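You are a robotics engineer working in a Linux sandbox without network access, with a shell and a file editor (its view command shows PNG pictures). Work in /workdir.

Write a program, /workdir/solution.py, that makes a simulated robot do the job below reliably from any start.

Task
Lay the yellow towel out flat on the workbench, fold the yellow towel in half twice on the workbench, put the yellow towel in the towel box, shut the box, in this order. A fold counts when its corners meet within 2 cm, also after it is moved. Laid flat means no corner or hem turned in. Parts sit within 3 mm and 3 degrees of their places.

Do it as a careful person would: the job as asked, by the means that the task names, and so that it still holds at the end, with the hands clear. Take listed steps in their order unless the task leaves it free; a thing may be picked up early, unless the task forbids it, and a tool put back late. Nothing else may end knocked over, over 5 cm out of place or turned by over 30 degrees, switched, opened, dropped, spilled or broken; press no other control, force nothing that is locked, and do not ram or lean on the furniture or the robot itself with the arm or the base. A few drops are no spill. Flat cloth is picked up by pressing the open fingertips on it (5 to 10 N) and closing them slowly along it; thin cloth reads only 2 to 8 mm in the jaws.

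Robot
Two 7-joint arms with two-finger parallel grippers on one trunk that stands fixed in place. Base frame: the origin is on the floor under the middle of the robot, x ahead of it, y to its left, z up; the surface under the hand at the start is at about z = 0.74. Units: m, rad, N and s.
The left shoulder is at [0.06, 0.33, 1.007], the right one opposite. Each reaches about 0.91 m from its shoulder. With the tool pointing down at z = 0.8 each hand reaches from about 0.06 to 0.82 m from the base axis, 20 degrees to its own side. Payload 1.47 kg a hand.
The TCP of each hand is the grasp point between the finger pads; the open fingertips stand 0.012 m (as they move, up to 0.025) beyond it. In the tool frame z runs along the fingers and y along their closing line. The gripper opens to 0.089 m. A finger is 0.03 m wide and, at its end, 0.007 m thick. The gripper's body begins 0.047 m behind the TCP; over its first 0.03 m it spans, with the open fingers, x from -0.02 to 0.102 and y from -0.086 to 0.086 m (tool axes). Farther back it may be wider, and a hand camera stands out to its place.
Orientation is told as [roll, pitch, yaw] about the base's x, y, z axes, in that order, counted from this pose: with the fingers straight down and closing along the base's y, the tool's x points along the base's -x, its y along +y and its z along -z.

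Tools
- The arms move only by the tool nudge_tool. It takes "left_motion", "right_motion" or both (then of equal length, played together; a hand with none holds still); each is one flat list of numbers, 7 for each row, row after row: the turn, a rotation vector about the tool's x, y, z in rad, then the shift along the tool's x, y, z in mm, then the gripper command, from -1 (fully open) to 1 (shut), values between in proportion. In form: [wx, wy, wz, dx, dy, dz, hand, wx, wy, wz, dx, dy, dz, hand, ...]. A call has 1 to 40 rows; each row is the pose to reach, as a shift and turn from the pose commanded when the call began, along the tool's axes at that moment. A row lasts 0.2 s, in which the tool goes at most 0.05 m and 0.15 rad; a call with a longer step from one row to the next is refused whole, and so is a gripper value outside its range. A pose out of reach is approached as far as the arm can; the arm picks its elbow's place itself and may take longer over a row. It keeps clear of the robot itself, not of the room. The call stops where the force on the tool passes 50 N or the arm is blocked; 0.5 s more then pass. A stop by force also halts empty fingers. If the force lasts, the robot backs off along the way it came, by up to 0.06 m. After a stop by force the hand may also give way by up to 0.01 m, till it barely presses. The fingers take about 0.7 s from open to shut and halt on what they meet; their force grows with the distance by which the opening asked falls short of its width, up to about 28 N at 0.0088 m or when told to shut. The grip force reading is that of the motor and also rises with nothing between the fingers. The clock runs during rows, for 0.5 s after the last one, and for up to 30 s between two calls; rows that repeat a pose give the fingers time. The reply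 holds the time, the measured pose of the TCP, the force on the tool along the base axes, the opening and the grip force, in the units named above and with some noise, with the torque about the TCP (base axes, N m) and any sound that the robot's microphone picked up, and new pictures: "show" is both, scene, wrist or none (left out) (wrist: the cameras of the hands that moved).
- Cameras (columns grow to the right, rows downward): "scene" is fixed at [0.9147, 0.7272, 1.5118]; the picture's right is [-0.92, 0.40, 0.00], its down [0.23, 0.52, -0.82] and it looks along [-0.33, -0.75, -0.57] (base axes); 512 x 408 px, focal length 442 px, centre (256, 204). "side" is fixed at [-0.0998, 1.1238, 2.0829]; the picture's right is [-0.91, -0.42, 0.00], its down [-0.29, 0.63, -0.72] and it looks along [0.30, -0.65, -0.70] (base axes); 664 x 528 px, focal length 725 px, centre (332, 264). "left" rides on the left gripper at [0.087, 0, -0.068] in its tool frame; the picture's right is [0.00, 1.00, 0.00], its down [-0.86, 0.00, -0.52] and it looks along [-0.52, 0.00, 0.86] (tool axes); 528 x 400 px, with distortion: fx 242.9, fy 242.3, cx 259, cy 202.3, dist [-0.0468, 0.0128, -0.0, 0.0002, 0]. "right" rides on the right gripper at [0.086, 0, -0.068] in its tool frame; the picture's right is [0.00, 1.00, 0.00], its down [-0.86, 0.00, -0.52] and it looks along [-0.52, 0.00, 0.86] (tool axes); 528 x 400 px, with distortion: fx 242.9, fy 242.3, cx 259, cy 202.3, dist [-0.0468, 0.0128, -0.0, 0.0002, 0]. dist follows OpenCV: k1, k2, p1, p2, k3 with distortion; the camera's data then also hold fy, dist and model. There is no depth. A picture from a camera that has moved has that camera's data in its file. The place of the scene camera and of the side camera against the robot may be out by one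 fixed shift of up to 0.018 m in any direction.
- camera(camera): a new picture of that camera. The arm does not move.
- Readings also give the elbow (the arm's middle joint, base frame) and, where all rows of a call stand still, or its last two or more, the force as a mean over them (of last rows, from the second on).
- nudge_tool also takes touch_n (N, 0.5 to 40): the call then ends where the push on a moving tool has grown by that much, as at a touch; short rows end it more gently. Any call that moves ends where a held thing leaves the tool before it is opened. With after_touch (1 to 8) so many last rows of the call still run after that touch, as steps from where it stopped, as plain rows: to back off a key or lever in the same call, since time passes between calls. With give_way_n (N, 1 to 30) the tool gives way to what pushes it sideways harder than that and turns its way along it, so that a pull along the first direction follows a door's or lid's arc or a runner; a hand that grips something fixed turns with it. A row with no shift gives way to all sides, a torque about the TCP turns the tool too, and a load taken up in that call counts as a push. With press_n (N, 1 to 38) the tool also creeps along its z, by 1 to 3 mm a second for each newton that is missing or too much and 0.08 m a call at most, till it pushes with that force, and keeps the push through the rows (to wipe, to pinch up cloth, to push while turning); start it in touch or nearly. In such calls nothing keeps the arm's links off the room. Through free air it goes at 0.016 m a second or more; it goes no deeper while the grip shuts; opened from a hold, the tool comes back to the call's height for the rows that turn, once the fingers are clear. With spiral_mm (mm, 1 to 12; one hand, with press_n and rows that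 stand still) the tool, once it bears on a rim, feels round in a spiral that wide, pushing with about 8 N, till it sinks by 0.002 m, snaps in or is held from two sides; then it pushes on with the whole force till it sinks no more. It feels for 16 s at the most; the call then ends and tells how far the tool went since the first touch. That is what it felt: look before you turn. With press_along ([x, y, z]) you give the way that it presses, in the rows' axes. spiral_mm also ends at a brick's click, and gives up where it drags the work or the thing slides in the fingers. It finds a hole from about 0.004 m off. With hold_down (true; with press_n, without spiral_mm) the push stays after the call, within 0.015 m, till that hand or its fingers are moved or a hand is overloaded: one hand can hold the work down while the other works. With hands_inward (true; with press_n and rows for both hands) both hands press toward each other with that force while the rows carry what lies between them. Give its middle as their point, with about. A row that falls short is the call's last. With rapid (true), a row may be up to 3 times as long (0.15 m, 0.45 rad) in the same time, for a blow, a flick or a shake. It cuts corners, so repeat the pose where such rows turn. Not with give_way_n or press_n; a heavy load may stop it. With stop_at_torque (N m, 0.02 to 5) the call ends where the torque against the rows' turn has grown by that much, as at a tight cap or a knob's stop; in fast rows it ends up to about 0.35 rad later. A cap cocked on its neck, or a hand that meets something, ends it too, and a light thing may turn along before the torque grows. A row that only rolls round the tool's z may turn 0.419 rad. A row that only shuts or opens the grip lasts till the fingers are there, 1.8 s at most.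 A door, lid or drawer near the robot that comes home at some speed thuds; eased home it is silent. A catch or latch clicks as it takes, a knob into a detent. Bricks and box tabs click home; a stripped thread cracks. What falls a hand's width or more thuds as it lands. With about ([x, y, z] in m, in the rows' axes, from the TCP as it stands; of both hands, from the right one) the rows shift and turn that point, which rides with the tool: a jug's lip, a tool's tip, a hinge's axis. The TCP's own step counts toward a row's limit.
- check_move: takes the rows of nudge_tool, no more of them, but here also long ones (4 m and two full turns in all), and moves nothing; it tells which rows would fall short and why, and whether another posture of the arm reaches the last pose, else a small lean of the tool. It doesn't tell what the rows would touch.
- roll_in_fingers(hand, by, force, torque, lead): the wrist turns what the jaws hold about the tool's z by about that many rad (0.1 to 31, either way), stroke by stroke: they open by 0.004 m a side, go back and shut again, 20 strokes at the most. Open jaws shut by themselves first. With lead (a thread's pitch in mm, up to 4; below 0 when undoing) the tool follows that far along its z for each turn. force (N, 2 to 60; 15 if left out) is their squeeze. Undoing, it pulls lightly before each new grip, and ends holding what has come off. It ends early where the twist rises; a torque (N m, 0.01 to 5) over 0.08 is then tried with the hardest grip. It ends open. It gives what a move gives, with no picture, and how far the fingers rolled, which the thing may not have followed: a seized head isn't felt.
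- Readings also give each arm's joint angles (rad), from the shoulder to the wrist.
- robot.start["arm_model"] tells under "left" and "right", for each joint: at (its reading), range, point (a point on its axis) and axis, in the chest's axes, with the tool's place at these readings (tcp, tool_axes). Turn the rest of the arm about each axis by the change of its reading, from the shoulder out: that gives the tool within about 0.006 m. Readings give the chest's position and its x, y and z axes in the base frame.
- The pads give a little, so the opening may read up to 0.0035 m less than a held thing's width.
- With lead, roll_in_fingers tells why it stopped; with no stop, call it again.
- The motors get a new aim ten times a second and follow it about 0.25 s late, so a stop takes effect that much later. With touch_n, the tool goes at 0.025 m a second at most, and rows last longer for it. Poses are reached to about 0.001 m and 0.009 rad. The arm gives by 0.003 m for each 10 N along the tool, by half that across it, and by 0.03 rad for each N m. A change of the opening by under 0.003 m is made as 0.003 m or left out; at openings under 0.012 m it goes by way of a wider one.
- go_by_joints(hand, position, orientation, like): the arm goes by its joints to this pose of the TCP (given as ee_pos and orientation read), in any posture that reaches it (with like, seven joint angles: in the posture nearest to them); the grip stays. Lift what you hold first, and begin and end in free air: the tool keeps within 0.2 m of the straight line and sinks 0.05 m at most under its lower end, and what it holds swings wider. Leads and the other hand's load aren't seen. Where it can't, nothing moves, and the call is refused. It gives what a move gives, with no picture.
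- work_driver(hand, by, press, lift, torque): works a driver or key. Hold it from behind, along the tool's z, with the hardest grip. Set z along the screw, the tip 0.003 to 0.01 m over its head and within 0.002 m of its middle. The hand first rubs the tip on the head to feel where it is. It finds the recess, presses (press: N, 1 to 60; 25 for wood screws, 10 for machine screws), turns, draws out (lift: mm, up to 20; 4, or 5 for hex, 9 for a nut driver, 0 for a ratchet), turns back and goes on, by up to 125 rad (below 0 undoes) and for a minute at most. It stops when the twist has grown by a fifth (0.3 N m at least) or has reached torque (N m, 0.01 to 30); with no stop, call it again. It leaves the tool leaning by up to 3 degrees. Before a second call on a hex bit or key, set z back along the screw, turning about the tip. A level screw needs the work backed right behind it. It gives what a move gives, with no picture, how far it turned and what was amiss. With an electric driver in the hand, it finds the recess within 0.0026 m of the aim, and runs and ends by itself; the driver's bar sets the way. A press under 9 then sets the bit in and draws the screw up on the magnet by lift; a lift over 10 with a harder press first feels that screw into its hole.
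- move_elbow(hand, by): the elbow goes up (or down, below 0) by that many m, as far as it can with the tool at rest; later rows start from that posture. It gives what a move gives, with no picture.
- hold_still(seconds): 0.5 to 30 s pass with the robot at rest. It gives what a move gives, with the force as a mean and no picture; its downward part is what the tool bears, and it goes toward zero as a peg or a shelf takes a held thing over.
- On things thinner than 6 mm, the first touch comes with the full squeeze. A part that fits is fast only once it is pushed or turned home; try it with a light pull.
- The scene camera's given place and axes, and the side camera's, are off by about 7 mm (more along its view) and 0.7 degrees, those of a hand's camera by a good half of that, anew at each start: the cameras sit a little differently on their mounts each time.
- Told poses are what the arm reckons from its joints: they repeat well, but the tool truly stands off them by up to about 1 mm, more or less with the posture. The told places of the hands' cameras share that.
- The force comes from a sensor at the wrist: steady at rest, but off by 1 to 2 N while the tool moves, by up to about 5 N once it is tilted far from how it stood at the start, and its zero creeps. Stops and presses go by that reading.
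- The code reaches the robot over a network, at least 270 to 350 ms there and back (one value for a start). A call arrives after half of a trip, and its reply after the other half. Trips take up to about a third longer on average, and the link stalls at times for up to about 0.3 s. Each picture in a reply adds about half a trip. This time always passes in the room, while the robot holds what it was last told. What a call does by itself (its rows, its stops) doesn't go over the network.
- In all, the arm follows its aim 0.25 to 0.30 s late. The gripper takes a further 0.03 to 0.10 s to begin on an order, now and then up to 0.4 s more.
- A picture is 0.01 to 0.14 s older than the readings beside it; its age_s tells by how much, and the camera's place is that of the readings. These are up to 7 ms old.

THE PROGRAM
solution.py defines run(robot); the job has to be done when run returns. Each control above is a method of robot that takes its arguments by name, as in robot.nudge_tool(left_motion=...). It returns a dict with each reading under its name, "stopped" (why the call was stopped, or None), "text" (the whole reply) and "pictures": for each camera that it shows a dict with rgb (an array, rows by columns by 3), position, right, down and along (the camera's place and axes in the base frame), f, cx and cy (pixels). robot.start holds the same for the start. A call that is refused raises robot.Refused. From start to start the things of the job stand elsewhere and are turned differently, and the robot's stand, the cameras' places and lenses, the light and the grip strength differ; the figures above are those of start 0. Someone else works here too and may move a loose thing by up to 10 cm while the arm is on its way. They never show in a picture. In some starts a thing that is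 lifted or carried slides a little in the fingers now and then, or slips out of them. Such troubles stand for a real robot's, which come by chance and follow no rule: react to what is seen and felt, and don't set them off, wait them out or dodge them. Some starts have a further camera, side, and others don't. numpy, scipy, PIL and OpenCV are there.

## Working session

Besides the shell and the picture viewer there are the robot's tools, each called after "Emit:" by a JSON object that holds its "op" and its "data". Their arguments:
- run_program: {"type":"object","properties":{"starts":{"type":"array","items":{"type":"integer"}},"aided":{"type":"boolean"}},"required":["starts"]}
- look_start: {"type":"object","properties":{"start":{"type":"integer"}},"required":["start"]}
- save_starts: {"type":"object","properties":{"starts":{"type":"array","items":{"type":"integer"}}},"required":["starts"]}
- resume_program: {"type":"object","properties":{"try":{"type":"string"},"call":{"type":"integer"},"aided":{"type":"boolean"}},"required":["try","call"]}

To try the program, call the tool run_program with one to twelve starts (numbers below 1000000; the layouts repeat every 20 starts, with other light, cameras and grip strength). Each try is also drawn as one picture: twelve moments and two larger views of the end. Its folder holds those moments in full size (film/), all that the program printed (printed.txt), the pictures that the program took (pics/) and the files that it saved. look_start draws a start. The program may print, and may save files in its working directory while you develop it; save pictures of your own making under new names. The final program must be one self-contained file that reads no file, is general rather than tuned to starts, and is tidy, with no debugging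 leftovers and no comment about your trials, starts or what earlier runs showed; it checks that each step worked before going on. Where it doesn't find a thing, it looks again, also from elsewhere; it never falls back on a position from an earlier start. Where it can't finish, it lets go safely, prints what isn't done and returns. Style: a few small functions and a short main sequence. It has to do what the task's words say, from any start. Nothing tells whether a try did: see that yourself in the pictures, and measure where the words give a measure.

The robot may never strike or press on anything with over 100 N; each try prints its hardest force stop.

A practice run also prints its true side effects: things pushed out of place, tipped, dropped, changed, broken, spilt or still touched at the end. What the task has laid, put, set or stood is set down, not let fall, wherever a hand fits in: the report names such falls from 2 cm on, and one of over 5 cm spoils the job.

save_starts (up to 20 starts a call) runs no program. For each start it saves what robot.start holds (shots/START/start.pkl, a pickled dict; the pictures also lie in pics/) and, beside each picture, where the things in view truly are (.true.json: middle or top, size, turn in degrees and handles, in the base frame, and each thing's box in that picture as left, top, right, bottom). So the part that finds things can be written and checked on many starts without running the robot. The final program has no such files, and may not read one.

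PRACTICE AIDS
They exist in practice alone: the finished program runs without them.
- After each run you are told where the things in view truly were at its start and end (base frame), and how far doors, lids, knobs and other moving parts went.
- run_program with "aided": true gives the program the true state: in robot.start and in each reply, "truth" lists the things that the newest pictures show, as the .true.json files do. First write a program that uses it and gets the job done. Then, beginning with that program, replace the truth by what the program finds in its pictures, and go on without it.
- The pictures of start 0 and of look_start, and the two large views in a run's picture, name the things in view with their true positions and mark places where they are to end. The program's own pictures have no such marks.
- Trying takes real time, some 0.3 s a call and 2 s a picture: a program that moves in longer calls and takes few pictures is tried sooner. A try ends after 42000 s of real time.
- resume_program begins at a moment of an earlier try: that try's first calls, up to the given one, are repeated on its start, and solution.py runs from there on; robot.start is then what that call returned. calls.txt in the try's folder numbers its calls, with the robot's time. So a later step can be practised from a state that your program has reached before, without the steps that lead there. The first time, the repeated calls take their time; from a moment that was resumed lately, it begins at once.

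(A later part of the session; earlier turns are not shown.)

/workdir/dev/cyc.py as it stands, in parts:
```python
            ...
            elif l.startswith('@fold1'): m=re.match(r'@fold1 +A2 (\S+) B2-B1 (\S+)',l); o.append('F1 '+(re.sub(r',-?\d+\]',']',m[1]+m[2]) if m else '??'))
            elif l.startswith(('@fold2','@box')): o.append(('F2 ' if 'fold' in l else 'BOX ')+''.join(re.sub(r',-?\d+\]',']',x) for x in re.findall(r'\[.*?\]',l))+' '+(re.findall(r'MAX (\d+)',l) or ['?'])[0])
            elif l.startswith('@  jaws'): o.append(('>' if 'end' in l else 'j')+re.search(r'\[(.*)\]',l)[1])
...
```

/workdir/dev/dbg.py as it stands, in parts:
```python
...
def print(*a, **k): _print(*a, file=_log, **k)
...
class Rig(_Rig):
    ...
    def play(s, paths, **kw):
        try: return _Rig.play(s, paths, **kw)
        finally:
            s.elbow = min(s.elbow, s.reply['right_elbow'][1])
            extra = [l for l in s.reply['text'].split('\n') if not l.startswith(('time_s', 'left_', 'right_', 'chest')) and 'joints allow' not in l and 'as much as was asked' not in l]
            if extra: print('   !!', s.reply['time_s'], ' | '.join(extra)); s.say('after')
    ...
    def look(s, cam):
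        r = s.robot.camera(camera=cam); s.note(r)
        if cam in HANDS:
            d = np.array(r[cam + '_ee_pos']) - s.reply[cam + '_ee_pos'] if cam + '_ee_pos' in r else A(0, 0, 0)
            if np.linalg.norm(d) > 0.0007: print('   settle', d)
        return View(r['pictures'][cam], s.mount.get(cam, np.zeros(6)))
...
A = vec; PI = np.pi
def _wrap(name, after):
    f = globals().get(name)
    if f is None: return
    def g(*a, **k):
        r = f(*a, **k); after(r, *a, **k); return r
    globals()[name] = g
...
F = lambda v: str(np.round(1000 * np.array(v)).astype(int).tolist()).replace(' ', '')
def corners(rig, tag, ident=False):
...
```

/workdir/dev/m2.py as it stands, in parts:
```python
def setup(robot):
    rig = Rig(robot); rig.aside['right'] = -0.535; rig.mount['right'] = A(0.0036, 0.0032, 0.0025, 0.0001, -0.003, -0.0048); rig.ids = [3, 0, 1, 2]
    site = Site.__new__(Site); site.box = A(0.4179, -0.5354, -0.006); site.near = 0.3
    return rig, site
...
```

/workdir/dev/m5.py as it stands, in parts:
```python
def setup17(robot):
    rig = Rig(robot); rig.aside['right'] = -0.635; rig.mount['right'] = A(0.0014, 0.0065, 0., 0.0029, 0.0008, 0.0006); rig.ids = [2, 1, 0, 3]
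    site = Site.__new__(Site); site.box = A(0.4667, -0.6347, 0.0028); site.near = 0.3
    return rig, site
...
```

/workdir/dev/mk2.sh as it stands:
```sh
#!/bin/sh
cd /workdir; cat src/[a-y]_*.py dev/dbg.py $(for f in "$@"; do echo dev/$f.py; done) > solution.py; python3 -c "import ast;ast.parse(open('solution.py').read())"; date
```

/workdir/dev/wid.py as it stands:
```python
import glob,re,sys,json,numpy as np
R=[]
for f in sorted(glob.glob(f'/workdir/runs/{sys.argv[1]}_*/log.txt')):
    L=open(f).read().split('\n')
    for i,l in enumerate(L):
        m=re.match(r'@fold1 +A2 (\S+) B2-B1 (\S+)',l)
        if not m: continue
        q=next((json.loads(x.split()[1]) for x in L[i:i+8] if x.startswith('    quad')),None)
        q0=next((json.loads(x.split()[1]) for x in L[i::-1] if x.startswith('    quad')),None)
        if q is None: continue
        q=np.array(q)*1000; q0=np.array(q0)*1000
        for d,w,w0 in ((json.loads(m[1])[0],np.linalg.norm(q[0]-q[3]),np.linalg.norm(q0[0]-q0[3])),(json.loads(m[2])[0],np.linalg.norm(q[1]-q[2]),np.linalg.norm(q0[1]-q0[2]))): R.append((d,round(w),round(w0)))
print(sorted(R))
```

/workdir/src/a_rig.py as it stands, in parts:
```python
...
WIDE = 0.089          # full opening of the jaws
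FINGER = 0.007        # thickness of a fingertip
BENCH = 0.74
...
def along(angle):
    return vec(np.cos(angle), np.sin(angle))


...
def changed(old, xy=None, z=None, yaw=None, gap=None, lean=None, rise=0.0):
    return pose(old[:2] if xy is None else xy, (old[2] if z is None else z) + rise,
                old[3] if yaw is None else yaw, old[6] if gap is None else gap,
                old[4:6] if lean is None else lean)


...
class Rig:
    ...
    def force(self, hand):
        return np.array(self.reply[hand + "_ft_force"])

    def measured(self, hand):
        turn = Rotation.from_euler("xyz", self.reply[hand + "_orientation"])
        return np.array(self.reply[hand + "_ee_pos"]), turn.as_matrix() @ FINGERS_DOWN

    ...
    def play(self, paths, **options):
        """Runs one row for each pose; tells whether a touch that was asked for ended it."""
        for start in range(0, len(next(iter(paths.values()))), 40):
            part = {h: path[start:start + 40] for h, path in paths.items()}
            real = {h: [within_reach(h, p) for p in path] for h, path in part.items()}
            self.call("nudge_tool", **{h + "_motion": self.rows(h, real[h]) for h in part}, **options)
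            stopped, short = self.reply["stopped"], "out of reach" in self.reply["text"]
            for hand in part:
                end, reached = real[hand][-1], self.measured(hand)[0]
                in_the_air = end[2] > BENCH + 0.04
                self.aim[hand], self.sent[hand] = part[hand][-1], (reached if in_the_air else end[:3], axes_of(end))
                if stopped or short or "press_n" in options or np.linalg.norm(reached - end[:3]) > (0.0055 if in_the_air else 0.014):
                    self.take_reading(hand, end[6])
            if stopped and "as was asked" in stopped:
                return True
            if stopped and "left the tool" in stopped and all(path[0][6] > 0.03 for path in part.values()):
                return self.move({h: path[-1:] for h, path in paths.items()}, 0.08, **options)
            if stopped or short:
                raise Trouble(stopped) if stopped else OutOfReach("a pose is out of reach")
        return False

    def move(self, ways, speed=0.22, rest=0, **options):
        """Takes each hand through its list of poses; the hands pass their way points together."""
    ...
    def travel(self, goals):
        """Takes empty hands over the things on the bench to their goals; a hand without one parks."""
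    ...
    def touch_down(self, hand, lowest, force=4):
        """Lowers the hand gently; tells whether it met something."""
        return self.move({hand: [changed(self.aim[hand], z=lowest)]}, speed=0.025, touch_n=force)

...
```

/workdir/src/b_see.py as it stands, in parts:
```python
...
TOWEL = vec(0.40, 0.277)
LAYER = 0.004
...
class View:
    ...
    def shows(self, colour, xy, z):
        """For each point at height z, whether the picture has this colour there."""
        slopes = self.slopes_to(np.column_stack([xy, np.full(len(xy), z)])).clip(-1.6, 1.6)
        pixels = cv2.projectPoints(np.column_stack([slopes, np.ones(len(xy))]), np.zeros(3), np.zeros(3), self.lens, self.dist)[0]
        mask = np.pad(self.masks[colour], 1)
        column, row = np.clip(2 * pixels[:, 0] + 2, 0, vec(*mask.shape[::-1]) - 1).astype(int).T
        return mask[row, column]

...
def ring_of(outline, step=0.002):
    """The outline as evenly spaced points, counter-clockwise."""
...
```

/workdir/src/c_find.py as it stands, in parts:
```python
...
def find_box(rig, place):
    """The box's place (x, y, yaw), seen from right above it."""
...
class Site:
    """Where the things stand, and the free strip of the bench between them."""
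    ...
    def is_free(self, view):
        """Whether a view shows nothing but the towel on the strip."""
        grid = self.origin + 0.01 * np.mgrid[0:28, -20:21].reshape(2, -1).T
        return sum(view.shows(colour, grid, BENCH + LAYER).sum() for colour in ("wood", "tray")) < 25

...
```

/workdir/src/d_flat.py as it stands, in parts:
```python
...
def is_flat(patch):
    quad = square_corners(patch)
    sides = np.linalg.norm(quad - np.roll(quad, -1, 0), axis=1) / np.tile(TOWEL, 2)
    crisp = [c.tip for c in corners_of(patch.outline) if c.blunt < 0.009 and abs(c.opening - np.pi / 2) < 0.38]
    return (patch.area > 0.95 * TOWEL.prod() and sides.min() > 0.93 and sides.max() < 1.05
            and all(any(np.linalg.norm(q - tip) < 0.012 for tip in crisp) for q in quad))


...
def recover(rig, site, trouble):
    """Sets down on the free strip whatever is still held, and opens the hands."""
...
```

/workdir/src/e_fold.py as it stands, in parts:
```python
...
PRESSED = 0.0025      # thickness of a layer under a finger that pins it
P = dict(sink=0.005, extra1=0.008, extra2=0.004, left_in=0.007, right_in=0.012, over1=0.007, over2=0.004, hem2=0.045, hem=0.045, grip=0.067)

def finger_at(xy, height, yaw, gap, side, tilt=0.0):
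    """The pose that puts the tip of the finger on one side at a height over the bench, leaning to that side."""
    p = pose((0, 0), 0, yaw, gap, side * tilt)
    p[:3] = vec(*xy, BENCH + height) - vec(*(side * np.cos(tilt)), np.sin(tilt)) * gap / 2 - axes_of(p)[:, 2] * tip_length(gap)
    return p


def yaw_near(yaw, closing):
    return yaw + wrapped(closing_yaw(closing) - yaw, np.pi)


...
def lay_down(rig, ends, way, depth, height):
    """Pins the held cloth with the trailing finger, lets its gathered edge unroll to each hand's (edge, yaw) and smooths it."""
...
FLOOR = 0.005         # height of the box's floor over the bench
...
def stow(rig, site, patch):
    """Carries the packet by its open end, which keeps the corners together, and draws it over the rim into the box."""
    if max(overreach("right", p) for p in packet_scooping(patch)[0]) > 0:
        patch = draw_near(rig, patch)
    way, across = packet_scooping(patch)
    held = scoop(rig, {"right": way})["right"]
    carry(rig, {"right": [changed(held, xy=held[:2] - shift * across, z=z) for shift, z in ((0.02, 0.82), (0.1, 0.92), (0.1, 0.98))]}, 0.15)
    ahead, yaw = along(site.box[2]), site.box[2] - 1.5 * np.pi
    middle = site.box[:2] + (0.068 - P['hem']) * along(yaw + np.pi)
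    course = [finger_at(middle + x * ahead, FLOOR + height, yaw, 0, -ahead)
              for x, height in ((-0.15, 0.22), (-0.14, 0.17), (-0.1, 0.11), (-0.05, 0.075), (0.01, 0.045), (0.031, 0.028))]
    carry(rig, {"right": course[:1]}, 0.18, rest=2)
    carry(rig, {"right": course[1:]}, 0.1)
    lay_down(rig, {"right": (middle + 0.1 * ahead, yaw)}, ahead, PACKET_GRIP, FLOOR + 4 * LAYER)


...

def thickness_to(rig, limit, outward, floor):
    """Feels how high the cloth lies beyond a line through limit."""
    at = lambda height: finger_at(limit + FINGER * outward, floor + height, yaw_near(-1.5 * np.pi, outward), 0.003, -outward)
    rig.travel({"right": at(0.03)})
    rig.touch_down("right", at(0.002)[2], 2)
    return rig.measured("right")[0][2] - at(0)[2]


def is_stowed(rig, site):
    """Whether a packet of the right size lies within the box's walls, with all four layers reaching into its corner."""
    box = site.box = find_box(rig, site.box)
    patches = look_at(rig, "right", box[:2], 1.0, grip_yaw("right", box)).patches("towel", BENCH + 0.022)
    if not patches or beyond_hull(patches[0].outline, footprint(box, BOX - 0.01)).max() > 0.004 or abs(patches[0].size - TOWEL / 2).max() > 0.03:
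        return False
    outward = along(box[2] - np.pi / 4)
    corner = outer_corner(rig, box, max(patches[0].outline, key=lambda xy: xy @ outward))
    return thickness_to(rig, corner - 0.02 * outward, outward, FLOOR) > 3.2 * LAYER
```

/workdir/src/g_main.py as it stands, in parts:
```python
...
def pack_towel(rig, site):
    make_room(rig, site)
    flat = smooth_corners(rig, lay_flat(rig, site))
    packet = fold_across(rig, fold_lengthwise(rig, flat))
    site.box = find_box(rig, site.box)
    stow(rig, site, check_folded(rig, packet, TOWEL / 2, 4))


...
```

View /workdir/v/m.png

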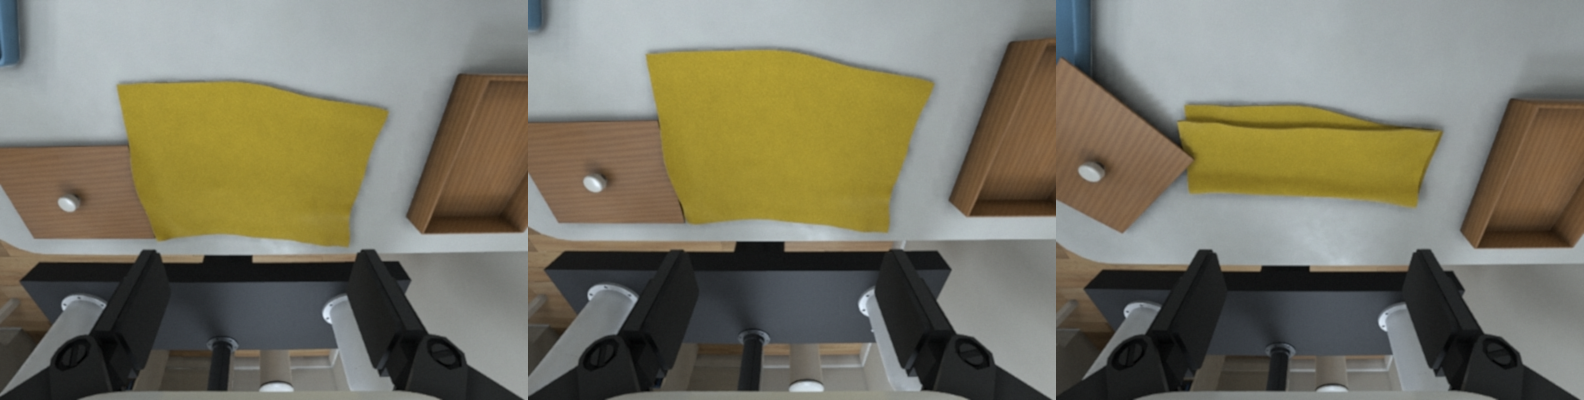

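```bash
cd /workdir && python3 - <<'E'
s=open('/workdir/src/c_find.py').read()
s=s.replace("np.mgrid[0:28, -20:21]","np.mgrid[0:28, -21:23]")
open('/workdir/src/c_find.py','w').write(s)
s=open('/workdir/src/d_flat.py').read()
s=s.replace('''    return (patch.area > 0.95 * TOWEL.prod() and sides.min() > 0.93 and sides.max() < 1.05
''','''    beside_wood = patch.view.shows("wood", patch.middle + 1.06 * (ring_of(patch.outline) - patch.middle), BENCH + LAYER).sum() > 10
    return (patch.area > 0.95 * TOWEL.prod() and sides.min() > 0.93 and sides.max() < 1.05 and not beside_wood
''')
open('/workdir/src/d_flat.py','w').write(s)
s=open('/workdir/src/e_fold.py').read()
s=s.replace("over1=0.007, over2=0.004","over1=0.002, over2=-0.002")
a=s.index("def thickness_to"); b=s.index("def is_stowed")
s=s[:a]+'''def thickness_at(rig, xy, outward, floor):
    """Feels how high the cloth lies under the inner edge of the shut fingers."""
    at = lambda height: finger_at(xy + FINGER * outward, floor + height, yaw_near(-1.25 * np.pi, outward), 0.003, -outward, -0.2)
    if np.linalg.norm(rig.aim["right"][:2] - xy) > 0.06:
        rig.travel({"right": at(0.04)})
    rig.move({"right": [changed(rig.aim["right"], z=at(0.04)[2]), at(0.04), at(0.028)]}, 0.1)
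    rig.touch_down("right", at(0.002)[2], 3)
    return rig.measured("right")[0][2] - at(0)[2]


'''+s[b:]
s=s.replace("    return thickness_to(rig, corner - 0.02 * outward, outward, FLOOR) > 3.2 * LAYER","    return True")
s=s.replace("lay_down(rig, {\"right\": (middle + 0.1 * ahead, yaw)}","lay_down(rig, {\"right\": (middle + 0.097 * ahead, yaw)}").replace("(0.031, 0.028)","(0.028, 0.028)")
open('/workdir/src/e_fold.py','w').write(s)
E
cat > dev/m10.py <<'E'
_wrap('outer_corner', lambda r, rig, *a: setattr(rig, 'last_corner', r))
def probes(rig, site):
    box = site.box; a, b = along(box[2]), along(box[2] - PI / 2); c = rig.last_corner
    for name, u, v in (('a', a, b), ('b', b, a)):
        out = []
        for s in (0.04, 0.026, 0.02, 0.014):
            t = thickness_at(rig, c - s * u - 0.03 * v, u, FLOOR); z = rig.measured('right')[0][2]
            rig.play({'right': [rig.aim['right']] * 5}, press_n=6)
            out.append(f"{F(s)}:{1000 * t:.1f}/{1000 * (t + rig.measured('right')[0][2] - z):.1f}/{rig.force('right')[2]:.1f}")
        print('@  probe', name, *out)
    rig.travel({'right': changed(rig.aim['right'], z=0.9, gap=WIDE)}); rig.look('right'); corners(rig, 'boxend')
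_ft = find_towel
class Late(Exception): pass
def find_towel(rig, near, hand=None, layers=1):
    if layers == 1 and rig.reply['time_s'] > LATE: raise Late
    return _ft(rig, near, hand, layers)
LATE = 700
CHOICES = dict(left_in=[4, 8], right_in=[9, 14], hem=[35, 45], grip=[59, 67], hem2=[35, 45])
def run(robot):
    rig = Rig(robot); site = Site(rig); rng = np.random.default_rng(int(robot.start['pictures']['scene']['rgb'].sum()))
    for k in range(6):
        if rig.reply['time_s'] > LATE - 100: break
        for n, c in CHOICES.items(): P[n] = rng.choice(c) / 1000
        print('@cycle', F([P[n] for n in CHOICES])); rig.last_corner = None
        try:
            pack_towel(rig, site); is_stowed(rig, site)
            if rig.last_corner is not None: probes(rig, site)
        except Trouble as trouble: recover(rig, site, trouble)
        except Late: break
    rig.travel({})
E
cat > dev/m11.py <<'E'
def run(robot):
    rig, site = setup17(robot); site.box = find_box(rig, site.box); rig.last_corner = None
    print(is_stowed(rig, site)); probes(rig, site)
E
sed -i "s/_wrap('thickness_to'.*//" dev/dbg.py; dev/mk2.sh m5 m10 m11; tail -2 runs/048_start17/calls.txt
```

```text
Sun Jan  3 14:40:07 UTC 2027
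136 332.6 s nudge_tool
137 333.0 s camera
```

```bash
cd /workdir && cat > dev/m11.py <<'E'
def run(robot):
    global FLOOR
    rig, site = setup(robot); FLOOR = 0; rig.look('right'); C = np.array(rig.truth['yellow towel']['own_corners']); corners(rig, 'start')
    rig.last_corner = C[:, :2].max(0) + 0.003; site.box = A(0, 0, PI / 2); probes(rig, site)
E
dev/mk2.sh m2 m10 m11
```

```text
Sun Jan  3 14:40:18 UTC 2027
```

Emit:
{"op": "resume_program", "data": {"try": "036_start1", "call": 92, "aided": true}}

```text
start 1: the program ran to its end; ended at 285 s after 28 calls; force stops 0; side effects: none; picture: runs/049_start1/film.png
truly, at the start (base frame, m): yellow towel middle [0.69, 0.242, 0.762], its own corners [[0.717, 0.187, 0.76], [0.795, 0.307, 0.796], [0.594, 0.331, 0.776], [0.592, 0.151, 0.747]], 33% lying open; workbench top [0.597, -0.195, 0.74], turned -90.0 degrees; towel box top [0.417, -0.535, 0.745], turned -90.0 degrees; towel box lid middle [0.366, 0.204, 0.757], turned 8.0 degrees; drip tray middle [0.69, 0.238, 0.754], turned -90.0 degrees; towel box middle [0.417, -0.535, 0.767], turned -90.0 degrees
truly, at the end (base frame, m): yellow towel middle [0.514, -0.05, 0.753], its own corners [[0.578, 0.047, 0.756], [0.579, 0.038, 0.764], [0.574, 0.049, 0.743], [0.573, 0.051, 0.749]], 28% lying open; workbench top [0.597, -0.195, 0.74], turned -90.0 degrees; towel box top [0.417, -0.535, 0.745], turned -90.0 degrees; towel box lid middle [0.366, 0.204, 0.757], turned 8.0 degrees; drip tray middle [0.69, 0.238, 0.754], turned -90.0 degrees
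```

```bash
cd /workdir; grep -h '^@\|!!\|quad' runs/049_*/log.txt | grep -v hover | cut -c1-220
```

```text
@start  A2 [-2,0,6] B2 [2,-4,14] B1 [0,-15,23] MAX 15 zA1 0 top 37 t=231
@  probe a 40:17.1/14.7/5.3 26:16.3/14.2/5.2 20:15.4/13.7/5.4 14:12.5/10.7/5.4
@  probe b 40:16.5/14.3/5.2 26:16.9/14.4/4.8 20:16.3/14.7/4.9 14:15.7/13.4/5.0
@boxend A2 [-2,-1,6] B2 [2,4,13] B1 [11,5,21] MAX 14 zA1 0 top 37 t=284
```

```bash
cd /workdir
dev/mk2.sh m10
```

```text
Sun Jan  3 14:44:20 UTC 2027
```

Emit:
{"op": "run_program", "data": {"starts": [22,23,24,26,27,28,29,30,33,34,36,39], "aided": true}}

```text
start 22: the program ran to its end; ended at 609 s after 221 calls; force stops 0; side effects: none; picture: runs/050_start22/film.png
truly, at the start (base frame, m): yellow towel middle [0.661, 0.245, 0.762], its own corners [[0.702, 0.2, 0.76], [0.741, 0.339, 0.796], [0.543, 0.301, 0.776], [0.594, 0.129, 0.747]], 32% lying open; workbench top [0.597, -0.195, 0.74], turned -90.0 degrees; towel box top [0.417, -0.535, 0.745], turned -90.0 degrees; towel box lid middle [0.359, 0.148, 0.757], turned -172.0 degrees; drip tray middle [0.662, 0.242, 0.754], turned -73.0 degrees; towel box middle [0.417, -0.535, 0.767], turned -90.0 degrees
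truly, at the end (base frame, m): yellow towel middle [0.395, -0.542, 0.758], its own corners [[0.494, -0.59, 0.748], [0.506, -0.591, 0.753], [0.502, -0.592, 0.759], [0.482, -0.583, 0.772]], 26% lying open; workbench top [0.597, -0.195, 0.74], turned -90.0 degrees; towel box top [0.417, -0.535, 0.745], turned -90.0 degrees; towel box lid middle [0.361, 0.205, 0.757], turned -179.0 degrees; towel box middle [0.417, -0.535, 0.767], turned -90.0 degrees

start 23: the program ran to its end; ended at 770 s after 282 calls; force stops 0; side effects: none; picture: runs/050_start23/film.png
truly, at the start (base frame, m): yellow towel middle [0.666, 0.242, 0.762], its own corners [[0.704, 0.194, 0.76], [0.755, 0.328, 0.796], [0.554, 0.309, 0.776], [0.589, 0.133, 0.747]], 32% lying open; workbench top [0.647, -0.195, 0.74], turned -90.0 degrees; towel box top [0.467, -0.535, 0.745], turned -90.0 degrees; towel box lid middle [0.397, 0.168, 0.757], turned 10.0 degrees; drip tray middle [0.667, 0.239, 0.754], turned -78.0 degrees
truly, at the end (base frame, m): yellow towel middle [0.45, -0.54, 0.758], its own corners [[0.553, -0.592, 0.748], [0.56, -0.593, 0.753], [0.549, -0.593, 0.76], [0.545, -0.583, 0.773]], 26% lying open; workbench top [0.647, -0.195, 0.74], turned -90.0 degrees; towel box top [0.467, -0.535, 0.745], turned -90.0 degrees; towel box lid middle [0.387, 0.189, 0.757], turned -4.0 degrees; towel box middle [0.467, -0.535, 0.767], turned -90.0 degrees

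start 24: the program ran to its end; ended at 739 s after 271 calls; force stops 0; side effects: none; picture: runs/050_start24/film.png
truly, at the start (base frame, m): yellow towel middle [0.7, 0.128, 0.762], its own corners [[0.749, 0.092, 0.76], [0.762, 0.235, 0.796], [0.574, 0.162, 0.776], [0.656, 0.002, 0.747]], 32% lying open; workbench top [0.647, -0.245, 0.74], turned -90.0 degrees; towel box top [0.467, -0.585, 0.745], turned -90.0 degrees; towel box lid middle [0.42, 0.114, 0.757], turned 9.0 degrees
truly, at the end (base frame, m): yellow towel middle [0.446, -0.594, 0.758], its own corners [[0.544, -0.645, 0.748], [0.55, -0.649, 0.754], [0.546, -0.649, 0.76], [0.542, -0.643, 0.773]], 26% lying open; workbench top [0.647, -0.245, 0.74], turned -90.0 degrees; towel box top [0.467, -0.585, 0.745], turned -90.0 degrees; towel box lid middle [0.428, 0.14, 0.757], turned 4.0 degrees; towel box middle [0.467, -0.585, 0.767], turned -90.0 degrees

start 26: the program ran to its end; ended at 690 s after 270 calls; force stops 0; side effects: none; picture: runs/050_start26/film.png
truly, at the start (base frame, m): yellow towel middle [0.733, 0.271, 0.762], its own corners [[0.734, 0.21, 0.76], [0.856, 0.287, 0.796], [0.683, 0.392, 0.776], [0.606, 0.23, 0.747]], 32% lying open; workbench top [0.647, -0.145, 0.74], turned -90.0 degrees; towel box top [0.467, -0.485, 0.745], turned -90.0 degrees; towel box lid middle [0.395, 0.24, 0.757], turned -172.0 degrees; drip tray middle [0.732, 0.268, 0.754], turned -115.0 degrees
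truly, at the end (base frame, m): yellow towel middle [0.448, -0.486, 0.758], its own corners [[0.557, -0.533, 0.761], [0.544, -0.534, 0.766], [0.543, -0.547, 0.748], [0.553, -0.543, 0.749]], 29% lying open; workbench top [0.647, -0.145, 0.74], turned -90.0 degrees; towel box top [0.467, -0.485, 0.745], turned -90.0 degrees; towel box lid middle [0.395, 0.255, 0.757], turned -180.0 degrees; towel box middle [0.467, -0.485, 0.767], turned -90.0 degrees

start 27: the program ran to its end; ended at 635 s after 234 calls; force stops 0; side effects: none; picture: runs/050_start27/film.png
truly, at the start (base frame, m): yellow towel middle [0.705, 0.293, 0.762], its own corners [[0.748, 0.25, 0.76], [0.782, 0.39, 0.796], [0.585, 0.345, 0.776], [0.642, 0.175, 0.747]], 32% lying open; workbench top [0.647, -0.145, 0.74], turned -90.0 degrees; towel box top [0.467, -0.485, 0.745], turned -90.0 degrees; towel box lid middle [0.405, 0.227, 0.757], turned -8.0 degrees; drip tray middle [0.706, 0.29, 0.754], turned -71.0 degrees; towel box middle [0.467, -0.485, 0.767], turned -90.0 degrees
truly, at the end (base frame, m): yellow towel middle [0.455, -0.49, 0.758], its own corners [[0.552, -0.546, 0.769], [0.561, -0.537, 0.76], [0.552, -0.547, 0.754], [0.551, -0.544, 0.748]], 26% lying open; workbench top [0.647, -0.145, 0.74], turned -90.0 degrees; towel box top [0.467, -0.485, 0.745], turned -90.0 degrees; towel box lid middle [0.406, 0.256, 0.757], turned 1.0 degrees; towel box middle [0.467, -0.485, 0.767], turned -90.0 degrees

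start 28: the program ran to its end; ended at 703 s after 259 calls; force stops 0; side effects: none; picture: runs/050_start28/film.png
truly, at the start (base frame, m): yellow towel middle [0.658, 0.233, 0.762], its own corners [[0.687, 0.18, 0.76], [0.759, 0.304, 0.796], [0.557, 0.317, 0.776], [0.564, 0.138, 0.747]], 32% lying open; workbench top [0.597, -0.195, 0.74], turned -90.0 degrees; towel box top [0.417, -0.535, 0.745], turned -90.0 degrees; towel box lid middle [0.379, 0.177, 0.757], turned -2.0 degrees; drip tray middle [0.658, 0.23, 0.754], turned -87.0 degrees
truly, at the end (base frame, m): yellow towel middle [0.399, -0.539, 0.759], its own corners [[0.501, -0.587, 0.765], [0.492, -0.56, 0.772], [0.501, -0.597, 0.748], [0.509, -0.599, 0.752]], 28% lying open; workbench top [0.597, -0.195, 0.74], turned -90.0 degrees; towel box top [0.417, -0.535, 0.745], turned -90.0 degrees; towel box lid middle [0.379, 0.207, 0.757], turned 0.0 degrees; towel box middle [0.417, -0.535, 0.767], turned -90.0 degrees

start 29: the program ran to its end; ended at 748 s after 266 calls; force stops 0; side effects: none; picture: runs/050_start29/film.png
truly, at the start (base frame, m): yellow towel middle [0.571, 0.186, 0.762], its own corners [[0.602, 0.134, 0.76], [0.67, 0.261, 0.796], [0.468, 0.267, 0.776], [0.481, 0.088, 0.747]], 33% lying open; workbench top [0.597, -0.195, 0.74], turned -90.0 degrees; towel box top [0.417, -0.535, 0.745], turned -90.0 degrees; towel box lid middle [0.344, 0.198, 0.757], turned 0.0 degrees; drip tray middle [0.571, 0.183, 0.754], turned -86.0 degrees; towel box middle [0.417, -0.535, 0.767], turned -90.0 degrees
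truly, at the end (base frame, m): yellow towel middle [0.399, -0.537, 0.759], its own corners [[0.501, -0.591, 0.762], [0.5, -0.588, 0.767], [0.494, -0.599, 0.748], [0.5, -0.599, 0.753]], 28% lying open; workbench top [0.597, -0.195, 0.74], turned -90.0 degrees; towel box top [0.417, -0.535, 0.745], turned -90.0 degrees; towel box lid middle [0.344, 0.198, 0.757], turned 0.0 degrees; towel box middle [0.417, -0.535, 0.767], turned -90.0 degrees

start 30: the program ran to its end; ended at 687 s after 255 calls; force stops 0; side effects: none; picture: runs/050_start30/film.png
truly, at the start (base frame, m): yellow towel middle [0.705, 0.164, 0.762], its own corners [[0.698, 0.103, 0.76], [0.829, 0.163, 0.796], [0.672, 0.29, 0.776], [0.574, 0.14, 0.747]], 33% lying open; workbench top [0.697, -0.195, 0.74], turned -90.0 degrees; towel box top [0.517, -0.535, 0.745], turned -90.0 degrees; towel box lid middle [0.436, 0.186, 0.757], turned -2.0 degrees; drip tray middle [0.703, 0.161, 0.754], turned -123.0 degrees
truly, at the end (base frame, m): yellow towel middle [0.498, -0.537, 0.758], its own corners [[0.596, -0.598, 0.753], [0.599, -0.593, 0.748], [0.589, -0.594, 0.764], [0.607, -0.586, 0.761]], 27% lying open; workbench top [0.697, -0.195, 0.74], turned -90.0 degrees; towel box top [0.517, -0.535, 0.745], turned -90.0 degrees; towel box lid middle [0.432, 0.191, 0.757], turned -6.0 degrees; towel box middle [0.517, -0.535, 0.767], turned -90.0 degrees

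start 33: the program ran to its end; ended at 732 s after 273 calls; force stops 0; side effects: none; picture: runs/050_start33/film.png
truly, at the start (base frame, m): yellow towel middle [0.692, 0.226, 0.762], its own corners [[0.713, 0.169, 0.76], [0.803, 0.28, 0.796], [0.606, 0.324, 0.776], [0.585, 0.146, 0.747]], 33% lying open; workbench top [0.597, -0.195, 0.74], turned -90.0 degrees; towel box top [0.417, -0.535, 0.745], turned -90.0 degrees; towel box lid middle [0.346, 0.171, 0.757], turned 175.0 degrees; drip tray middle [0.692, 0.223, 0.754], turned -96.0 degrees; towel box middle [0.417, -0.535, 0.767], turned -90.0 degrees
truly, at the end (base frame, m): yellow towel middle [0.411, -0.155, 0.746], its own corners [[0.328, -0.367, 0.772], [0.537, -0.229, 0.743], [0.335, 0.07, 0.743], [0.567, -0.076, 0.749]], 61% lying open; workbench top [0.597, -0.195, 0.74], turned -90.0 degrees; towel box top [0.417, -0.535, 0.745], turned -90.0 degrees; towel box lid middle [0.344, 0.204, 0.757], turned 178.0 degrees; towel box middle [0.417, -0.535, 0.767], turned -90.0 degrees

start 34: the program ran to its end; ended at 737 s after 272 calls; force stops 0; side effects: none; picture: runs/050_start34/film.png
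truly, at the start (base frame, m): yellow towel middle [0.602, 0.137, 0.762], its own corners [[0.633, 0.084, 0.76], [0.702, 0.21, 0.796], [0.5, 0.218, 0.776], [0.511, 0.039, 0.747]], 32% lying open; workbench top [0.647, -0.245, 0.74], turned -90.0 degrees; towel box top [0.467, -0.585, 0.745], turned -90.0 degrees; towel box lid middle [0.377, 0.119, 0.757], turned -2.0 degrees; drip tray middle [0.603, 0.133, 0.754], turned -86.0 degrees
truly, at the end (base frame, m): yellow towel middle [0.451, -0.199, 0.743], its own corners [[0.582, 0.009, 0.743], [0.309, -0.01, 0.752], [0.325, -0.399, 0.752], [0.597, -0.385, 0.744]], 100% lying open; workbench top [0.647, -0.245, 0.74], turned -90.0 degrees; towel box top [0.467, -0.585, 0.745], turned -90.0 degrees; towel box lid middle [0.386, 0.158, 0.757], turned 2.0 degrees; towel box middle [0.467, -0.585, 0.767], turned -90.0 degrees

start 36: the program ran to its end; ended at 760 s after 299 calls; force stops 0; side effects: none; picture: runs/050_start36/film.png
truly, at the start (base frame, m): yellow towel middle [0.716, 0.22, 0.762], its own corners [[0.749, 0.169, 0.76], [0.811, 0.298, 0.796], [0.609, 0.296, 0.776], [0.63, 0.117, 0.747]], 32% lying open; workbench top [0.597, -0.195, 0.74], turned -90.0 degrees; towel box top [0.417, -0.535, 0.745], turned -90.0 degrees; towel box lid middle [0.37, 0.198, 0.757], turned 2.0 degrees
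truly, at the end (base frame, m): yellow towel middle [0.4, -0.532, 0.758], its own corners [[0.482, -0.595, 0.762], [0.501, -0.575, 0.762], [0.497, -0.602, 0.748], [0.503, -0.597, 0.752]], 29% lying open; workbench top [0.597, -0.195, 0.74], turned -90.0 degrees; towel box top [0.417, -0.535, 0.745], turned -90.0 degrees; towel box lid middle [0.366, 0.186, 0.757], turned 2.0 degrees; towel box middle [0.417, -0.535, 0.767], turned -90.0 degrees

start 39: the program ran to its end; ended at 672 s after 253 calls; force stops 0; side effects: none; picture: runs/050_start39/film.png
truly, at the start (base frame, m): yellow towel middle [0.633, 0.241, 0.762], its own corners [[0.671, 0.193, 0.76], [0.721, 0.328, 0.796], [0.52, 0.307, 0.776], [0.557, 0.132, 0.747]], 32% lying open; workbench top [0.597, -0.195, 0.74], turned -90.0 degrees; towel box top [0.417, -0.535, 0.745], turned -90.0 degrees; towel box lid middle [0.374, 0.197, 0.757], turned -1.0 degrees; drip tray middle [0.634, 0.238, 0.754], turned -78.0 degrees
truly, at the end (base frame, m): yellow towel middle [0.4, -0.54, 0.759], its own corners [[0.5, -0.592, 0.75], [0.51, -0.583, 0.752], [0.497, -0.591, 0.762], [0.498, -0.589, 0.768]], 25% lying open; workbench top [0.597, -0.195, 0.74], turned -90.0 degrees; towel box top [0.417, -0.535, 0.745], turned -90.0 degrees; towel box lid middle [0.374, 0.197, 0.757], turned -1.0 degrees; towel box middle [0.417, -0.535, 0.767], turned -90.0 degrees
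```

```bash
cd /workdir && sed -i "s/elif 'felt' in l:.*/elif 'probe' in l: o.append(l.split()[2]+':'+','.join(x.split('\/')[1] for x in l.split()[3:]))/; s/elif l.startswith(('@fold2','@box')):/elif l.startswith('@boxend'): o.append('END '+(re.findall(r'MAX (\\\\d+)',l) or ['?'])[0])\n            elif l.startswith(('@fold2','@box')):/" dev/cyc.py && python3 dev/cyc.py 050; python3 dev/wid.py 050
```

```text
22 8,14,35,59,35 n5 sh-3,6 j4,8>4,8 F1 3,-11|-1,14 j8>7 F2 2,-11|-8,-7|-7,-12 14 j13>11 BOX 14,9|3,12|8,15 17 
22 4,9,45,67,45 n5 sh-8,-1 j5,6>5,5 F1 2,-3|3,9 j7>5 F2 3,-2|7,-8|-8,-29 30 j16>13 BOX 1,12|2,8|-7,-12 25 
23 4,14,35,59,35 n7 sh0,9 j5,6>4,4 F1 0,-7|6,12 j9>8 F2 1,-6|-3,-7|-3,-17 17 j18>13 BOX -5,-2|-5,-3|-4,-5 6 
23 4,9,35,59,35 n9 sh-8,2 j3,8>3,5 F1 3,0|5,10 j10>8 F2 3,0|0,-5|-7,-14 17 j16>13 BOX 1,7|1,-4|-9,-8 18 
24 4,9,35,59,35 n19s sh-6,-2 j7,7>6,5 F1 -1,-4|3,10 j10>8 F2 1,-3|3,-7|1,-17 17 j16>14 BOX 4,6|4,2|-2,-2 10 
26 8,14,35,67,35 n4 sh-9,-6 j5,7>5,6 F1 1,-6|1,17 j10>8 F2 1,-5|-1,-14|-2,-13 14 j14>14 BOX -2,-8|-8,-13|-12,-9 15 
26 4,9,35,67,45 n7?sr sh-7,-5 j6,11>6,12 F1 -1,-5|11,11 j9>8 F2 -1,-5|-3,-7|-8,-22 23 j16>13 BOX -4,9|-13,11|-20,-5 21 a:13.3,12.7,12.1,9.9 b:13.7,13.7,12.8,10.1 END 20 
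27 4,14,45,67,35 n3 sh-12,4 j7,6>5,5 F1 3,-4|3,8 j12>10 F2 4,-5|2,-4|1,-16 16 j14>13 BOX 1,31|-3,34|1,35 35 
27 4,14,35,67,45 n9?srr sh0,2 j8,8>7,6 F1 4,-12|3,16 j8>7 F2 3,-12|2,-5|5,-18 19 j18>13 BOX 3,1|-7,10|2,1 13 
28 8,9,45,67,35 n4 sh-11,-2 j4,10>4,8 F1 4,-7|20,17 j8>7 F2 4,-8|0,-20|-19,-27 33 j14>13 BOX -1,22|-3,13|-23,15 27 a:16.9,14.7,10.2,7.1 b:16.6,16.8,15.4,12.8 END 30 
28 8,14,35,67,35 n6 sh-6,-3 j5,7>5,6 F1 7,-5|24,9 j8>7 F2 6,-5|-1,-13|-29,-22 39 j16>12 BOX 2,8|-10,0|-37,-9 43 
29 4,9,45,59,45 n4 sh-12,-5 j6,8>6,8 F1 1,-2|5,11 j9>8 F2 1,-1|4,-6|0,-15 15 j12>10 BOX 1,14|4,12|-5,5 14 
29 4,9,35,67,45 n11?sr?srr sh-3,0 j6,7>5,6 F1 3,0|0,10 j8>7 F2 3,0|0,-3|-2,-10 11 j14>12 BOX 0,6|-8,7|-11,6 13 
30 8,14,35,67,35 n8 sh3,15 j7,6>6,6 F1 15,-15|4,15 j9>8 F2 13,-14|2,-1|0,-10 19 j15>12 BOX 22,-14|9,4|13,4 26 
30 8,9,35,59,45 n6 sh-2,8 j10,7>10,5 F1 4,-8|2,9 j12>8 F2 4,-7|-3,4|1,-15 19 j17>12 BOX 5,-3|-7,8|1,-10 20 
33 8,14,45,67,35 n4 sh-7,-5 j6,7>5,7 F1 6,-12|3,18 j8>7 F2 6,-11|1,-20|4,-19 20 j15>13 BOX 13,-3|6,-13|5,-7 14 
33 8,14,45,59,45 HTSnSnSnHSnTSSSnSnSnHTS
34 4,14,35,59,35 n4 sh-14,-1 j8,7>7,6 F1 1,-6|5,18 j8>8 F2 3,-6|3,-10|-4,-13 14 j18>14 BOX 1,-6|-1,-7|-12,-9 15 
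34 4,9,45,67,45 n5 sh6,15 j7,6>5,5 F1 6,-2|-3,5 j12>9 F2 14,-5|8,1|12,-17 21 j18>13 BOX 17,-2|8,9|12,-8 17 
34 8,14,45,67,45 HTS?stopped in row 6 (left hand): the heSSS
36 8,14,45,59,45 n3 sh1,9 j7,4>5,3 F1 2,-7|14,27 j8>7 F2 3,-7|-5,-12|-15,-13 20 j12>10 BOX 1,13|-10,9|-20,15 25 a:13.5,12.7,12.0,10.1 b:13.7,13.0,9.9,6.9 END 30 
36 4,14,45,67,45 n11?srr?sr sh-19,-14 j11,10>11,4 F1 -2,-3|28,31 j8>7 F2 -2,-2|-1,-26|-20,-14 26 j15>13 BOX -4,5|-6,-16|-30,-1 30 a:13.1,11.6,9.0,8.6 b:13.7,12.8,10.0,9.4 END 28 
39 8,14,45,59,35 n4?sr sh-7,-8 j8,3>7,3 F1 -2,-10|4,26 j9>7 F2 -1,-11|-13,-19|-9,-17 23 j13>12 BOX 17,-3|7,-12|10,-2 17 a:15.6,16.5,14.8,12.4 b:16.6,16.2,15.0,14.3 END 17 
39 8,14,35,67,45 n7 sh-10,7 j4,8>3,6 F1 -9,-2|3,17 j9>7 F2 -9,-1|1,-13|-4,-16 16 j15>13 BOX -9,10|-1,-3|-3,-2 15 
[(-9, 140, 279), (-3, 137, 280), (-2, 135, 282), (-2, 140, 287), (-1, 136, 283), (-1, 138, 286), (-1, 138, 287), (0, 139, 280), (0, 139, 283), (1, 135, 283), (1, 137, 286), (1, 138, 286), (1, 138, 288), (2, 134, 280), (2, 138, 286), (2, 140, 279), (3, 135, 288), (3, 136, 269), (3, 136, 284), (3, 136, 284), (3, 138, 285), (3, 141, 283), (3, 142, 278), (3, 142, 282), (3, 142, 284), (3, 143, 283), (4, 136, 283), (4, 136, 284), (4, 137, 287), (4, 139, 281), (4, 139, 283), (5, 138, 288), (5, 140, 284), (5, 142, 283), (6, 137, 285), (6, 137, 287), (6, 138, 282), (7, 142, 284), (11, 149, 281), (14, 148, 284), (15, 144, 283), (20, 148, 279), (24, 148, 281), (28, 150, 282)]
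```

```bash
cd /workdir
cat dev/slid.py; python3 dev/slid.py 050; python3 dev/zoom.py 050 26:1 28:0 28:1 36:0 36:1 30:0
```

```text
import sys,glob,re,numpy as np
sys.path.insert(0,'/workdir/dev'); from zoom import events
F=lambda v:str(np.round(1000*np.array(v)).astype(int).tolist()).replace(' ','')
for d in sorted(glob.glob(f'/workdir/runs/{sys.argv[1]}_*')):
    E=events(d.split('/')[-1])
    for i,e in enumerate(E):
        if e[0]=='fold1':
            P=E[i-1][2]; ids=[np.argmax(P[:,:2]@w) for w in ((-1,1),(-1,-1),(1,-1),(1,1))]; P=P[ids]; Q=e[2][ids]
            o=[d.split('start')[1].rjust(2),'sides',F([np.linalg.norm((P[3]-P[0])[:2]),np.linalg.norm((P[2]-P[1])[:2])]),'z',F(P[:2,2]-.743),'slid',F((Q-P)[3,:2]),F((Q-P)[2,:2]),'top-oldfar',F((Q[0]-P[3])[:2]),F((Q[1]-P[2])[:2])]
            if i+1<len(E) and E[i+1][0]=='fold2':
                R=E[i+1][2][ids]; o+=['| F2 slid',F((R-Q)[3,:2]),'B2',F((R[1]-Q[3])[:2]),'B1',F((R[2]-Q[3])[:2]), 'z',F(R[[0,1,2],2]-.743)]
            print(*o)
22 sides [272,277] z [10,2] slid [-8,-2] [-2,1] top-oldfar [-5,-13] [-3,15] | F2 slid [-1,-3] B2 [-9,-10] B1 [-8,-15] z [6,12,23]
22 sides [276,275] z [4,0] slid [-6,0] [-6,1] top-oldfar [-4,-3] [-3,10] | F2 slid [-1,-6] B2 [6,-14] B1 [-9,-35] z [8,11,23]
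23 sides [274,277] z [6,2] slid [-5,-1] [-7,-1] top-oldfar [-5,-8] [-1,11] | F2 slid [3,-3] B2 [0,-10] B1 [0,-20] z [6,12,25]
23 sides [275,275] z [12,0] slid [-8,-4] [-9,2] top-oldfar [-5,-4] [-4,12] | F2 slid [2,-3] B2 [2,-8] B1 [-5,-17] z [5,12,26]
24 sides [280,275] z [2,2] slid [-4,0] [-8,-3] top-oldfar [-5,-4] [-5,7] | F2 slid [1,-5] B2 [4,-12] B1 [2,-22] z [7,13,25]
26 sides [276,272] z [6,3] slid [-7,0] [-3,1] top-oldfar [-6,-6] [-2,18] | F2 slid [2,-6] B2 [1,-20] B1 [0,-19] z [6,15,22]
26 sides [278,265] z [4,1] slid [-4,0] [4,4] top-oldfar [-5,-5] [15,15] | F2 slid [-6,1] B2 [-9,-6] B1 [-14,-21] z [6,16,22]
27 sides [271,265] z [9,4] slid [-4,0] [-2,1] top-oldfar [-1,-4] [1,9] | F2 slid [2,-1] B2 [4,-5] B1 [3,-17] z [8,14,26]
27 sides [274,277] z [9,3] slid [-5,0] [-3,-1] top-oldfar [-1,-12] [0,15] | F2 slid [-4,-5] B2 [-2,-10] B1 [1,-23] z [6,12,28]
28 sides [274,268] z [12,3] slid [-10,1] [5,6] top-oldfar [-6,-6] [25,23] | F2 slid [2,-5] B2 [2,-25] B1 [-17,-32] z [5,17,19]
28 sides [275,269] z [10,4] slid [-11,3] [-12,1] top-oldfar [-4,-2] [12,10] | F2 slid [4,-8] B2 [3,-21] B1 [-25,-30] z [6,19,25]
29 sides [271,270] z [14,5] slid [-5,0] [-8,0] top-oldfar [-4,-2] [-3,11] | F2 slid [-2,1] B2 [2,-5] B1 [-2,-14] z [5,16,20]
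29 sides [277,268] z [5,2] slid [-5,1] [-4,1] top-oldfar [-2,1] [-4,11] | F2 slid [0,-4] B2 [0,-7] B1 [-2,-14] z [6,17,21]
30 sides [271,274] z [11,13] slid [-14,-1] [-1,2] top-oldfar [1,-16] [3,17] | F2 slid [5,-9] B2 [7,-10] B1 [5,-19] z [3,14,26]
30 sides [269,272] z [0,0] slid [6,-2] [-4,-3] top-oldfar [10,-10] [-2,6] | F2 slid [5,-5] B2 [2,-1] B1 [6,-20] z [6,15,16]
33 sides [279,270] z [4,3] slid [-7,2] [3,4] top-oldfar [-1,-10] [6,22] | F2 slid [1,-3] B2 [2,-23] B1 [5,-22] z [7,16,22]
34 sides [278,269] z [3,3] slid [-3,-1] [-1,5] top-oldfar [-2,-7] [4,23] | F2 slid [0,-2] B2 [3,-12] B1 [-4,-15] z [8,14,20]
34 sides [272,271] z [0,0] slid [-5,-2] [0,2] top-oldfar [1,-4] [-3,7] | F2 slid [0,1] B2 [8,2] B1 [12,-16] z [5,13,17]
36 sides [268,277] z [9,0] slid [-4,-5] [-11,-5] top-oldfar [-2,-12] [3,22] | F2 slid [3,-11] B2 [-2,-23] B1 [-12,-24] z [6,11,25]
36 sides [271,270] z [14,3] slid [1,-1] [-4,1] top-oldfar [-1,-4] [24,32] | F2 slid [0,2] B2 [-1,-24] B1 [-20,-12] z [6,16,17]
39 sides [280,267] z [1,7] slid [-4,-1] [-5,-1] top-oldfar [-6,-11] [-1,25] | F2 slid [1,1] B2 [-12,-18] B1 [-8,-16] z [8,13,26]
39 sides [268,272] z [0,2] slid [2,-2] [-3,-1] top-oldfar [-7,-4] [0,16] | F2 slid [3,-1] B2 [4,-14] B1 [-1,-17] z [13,13,22]
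```

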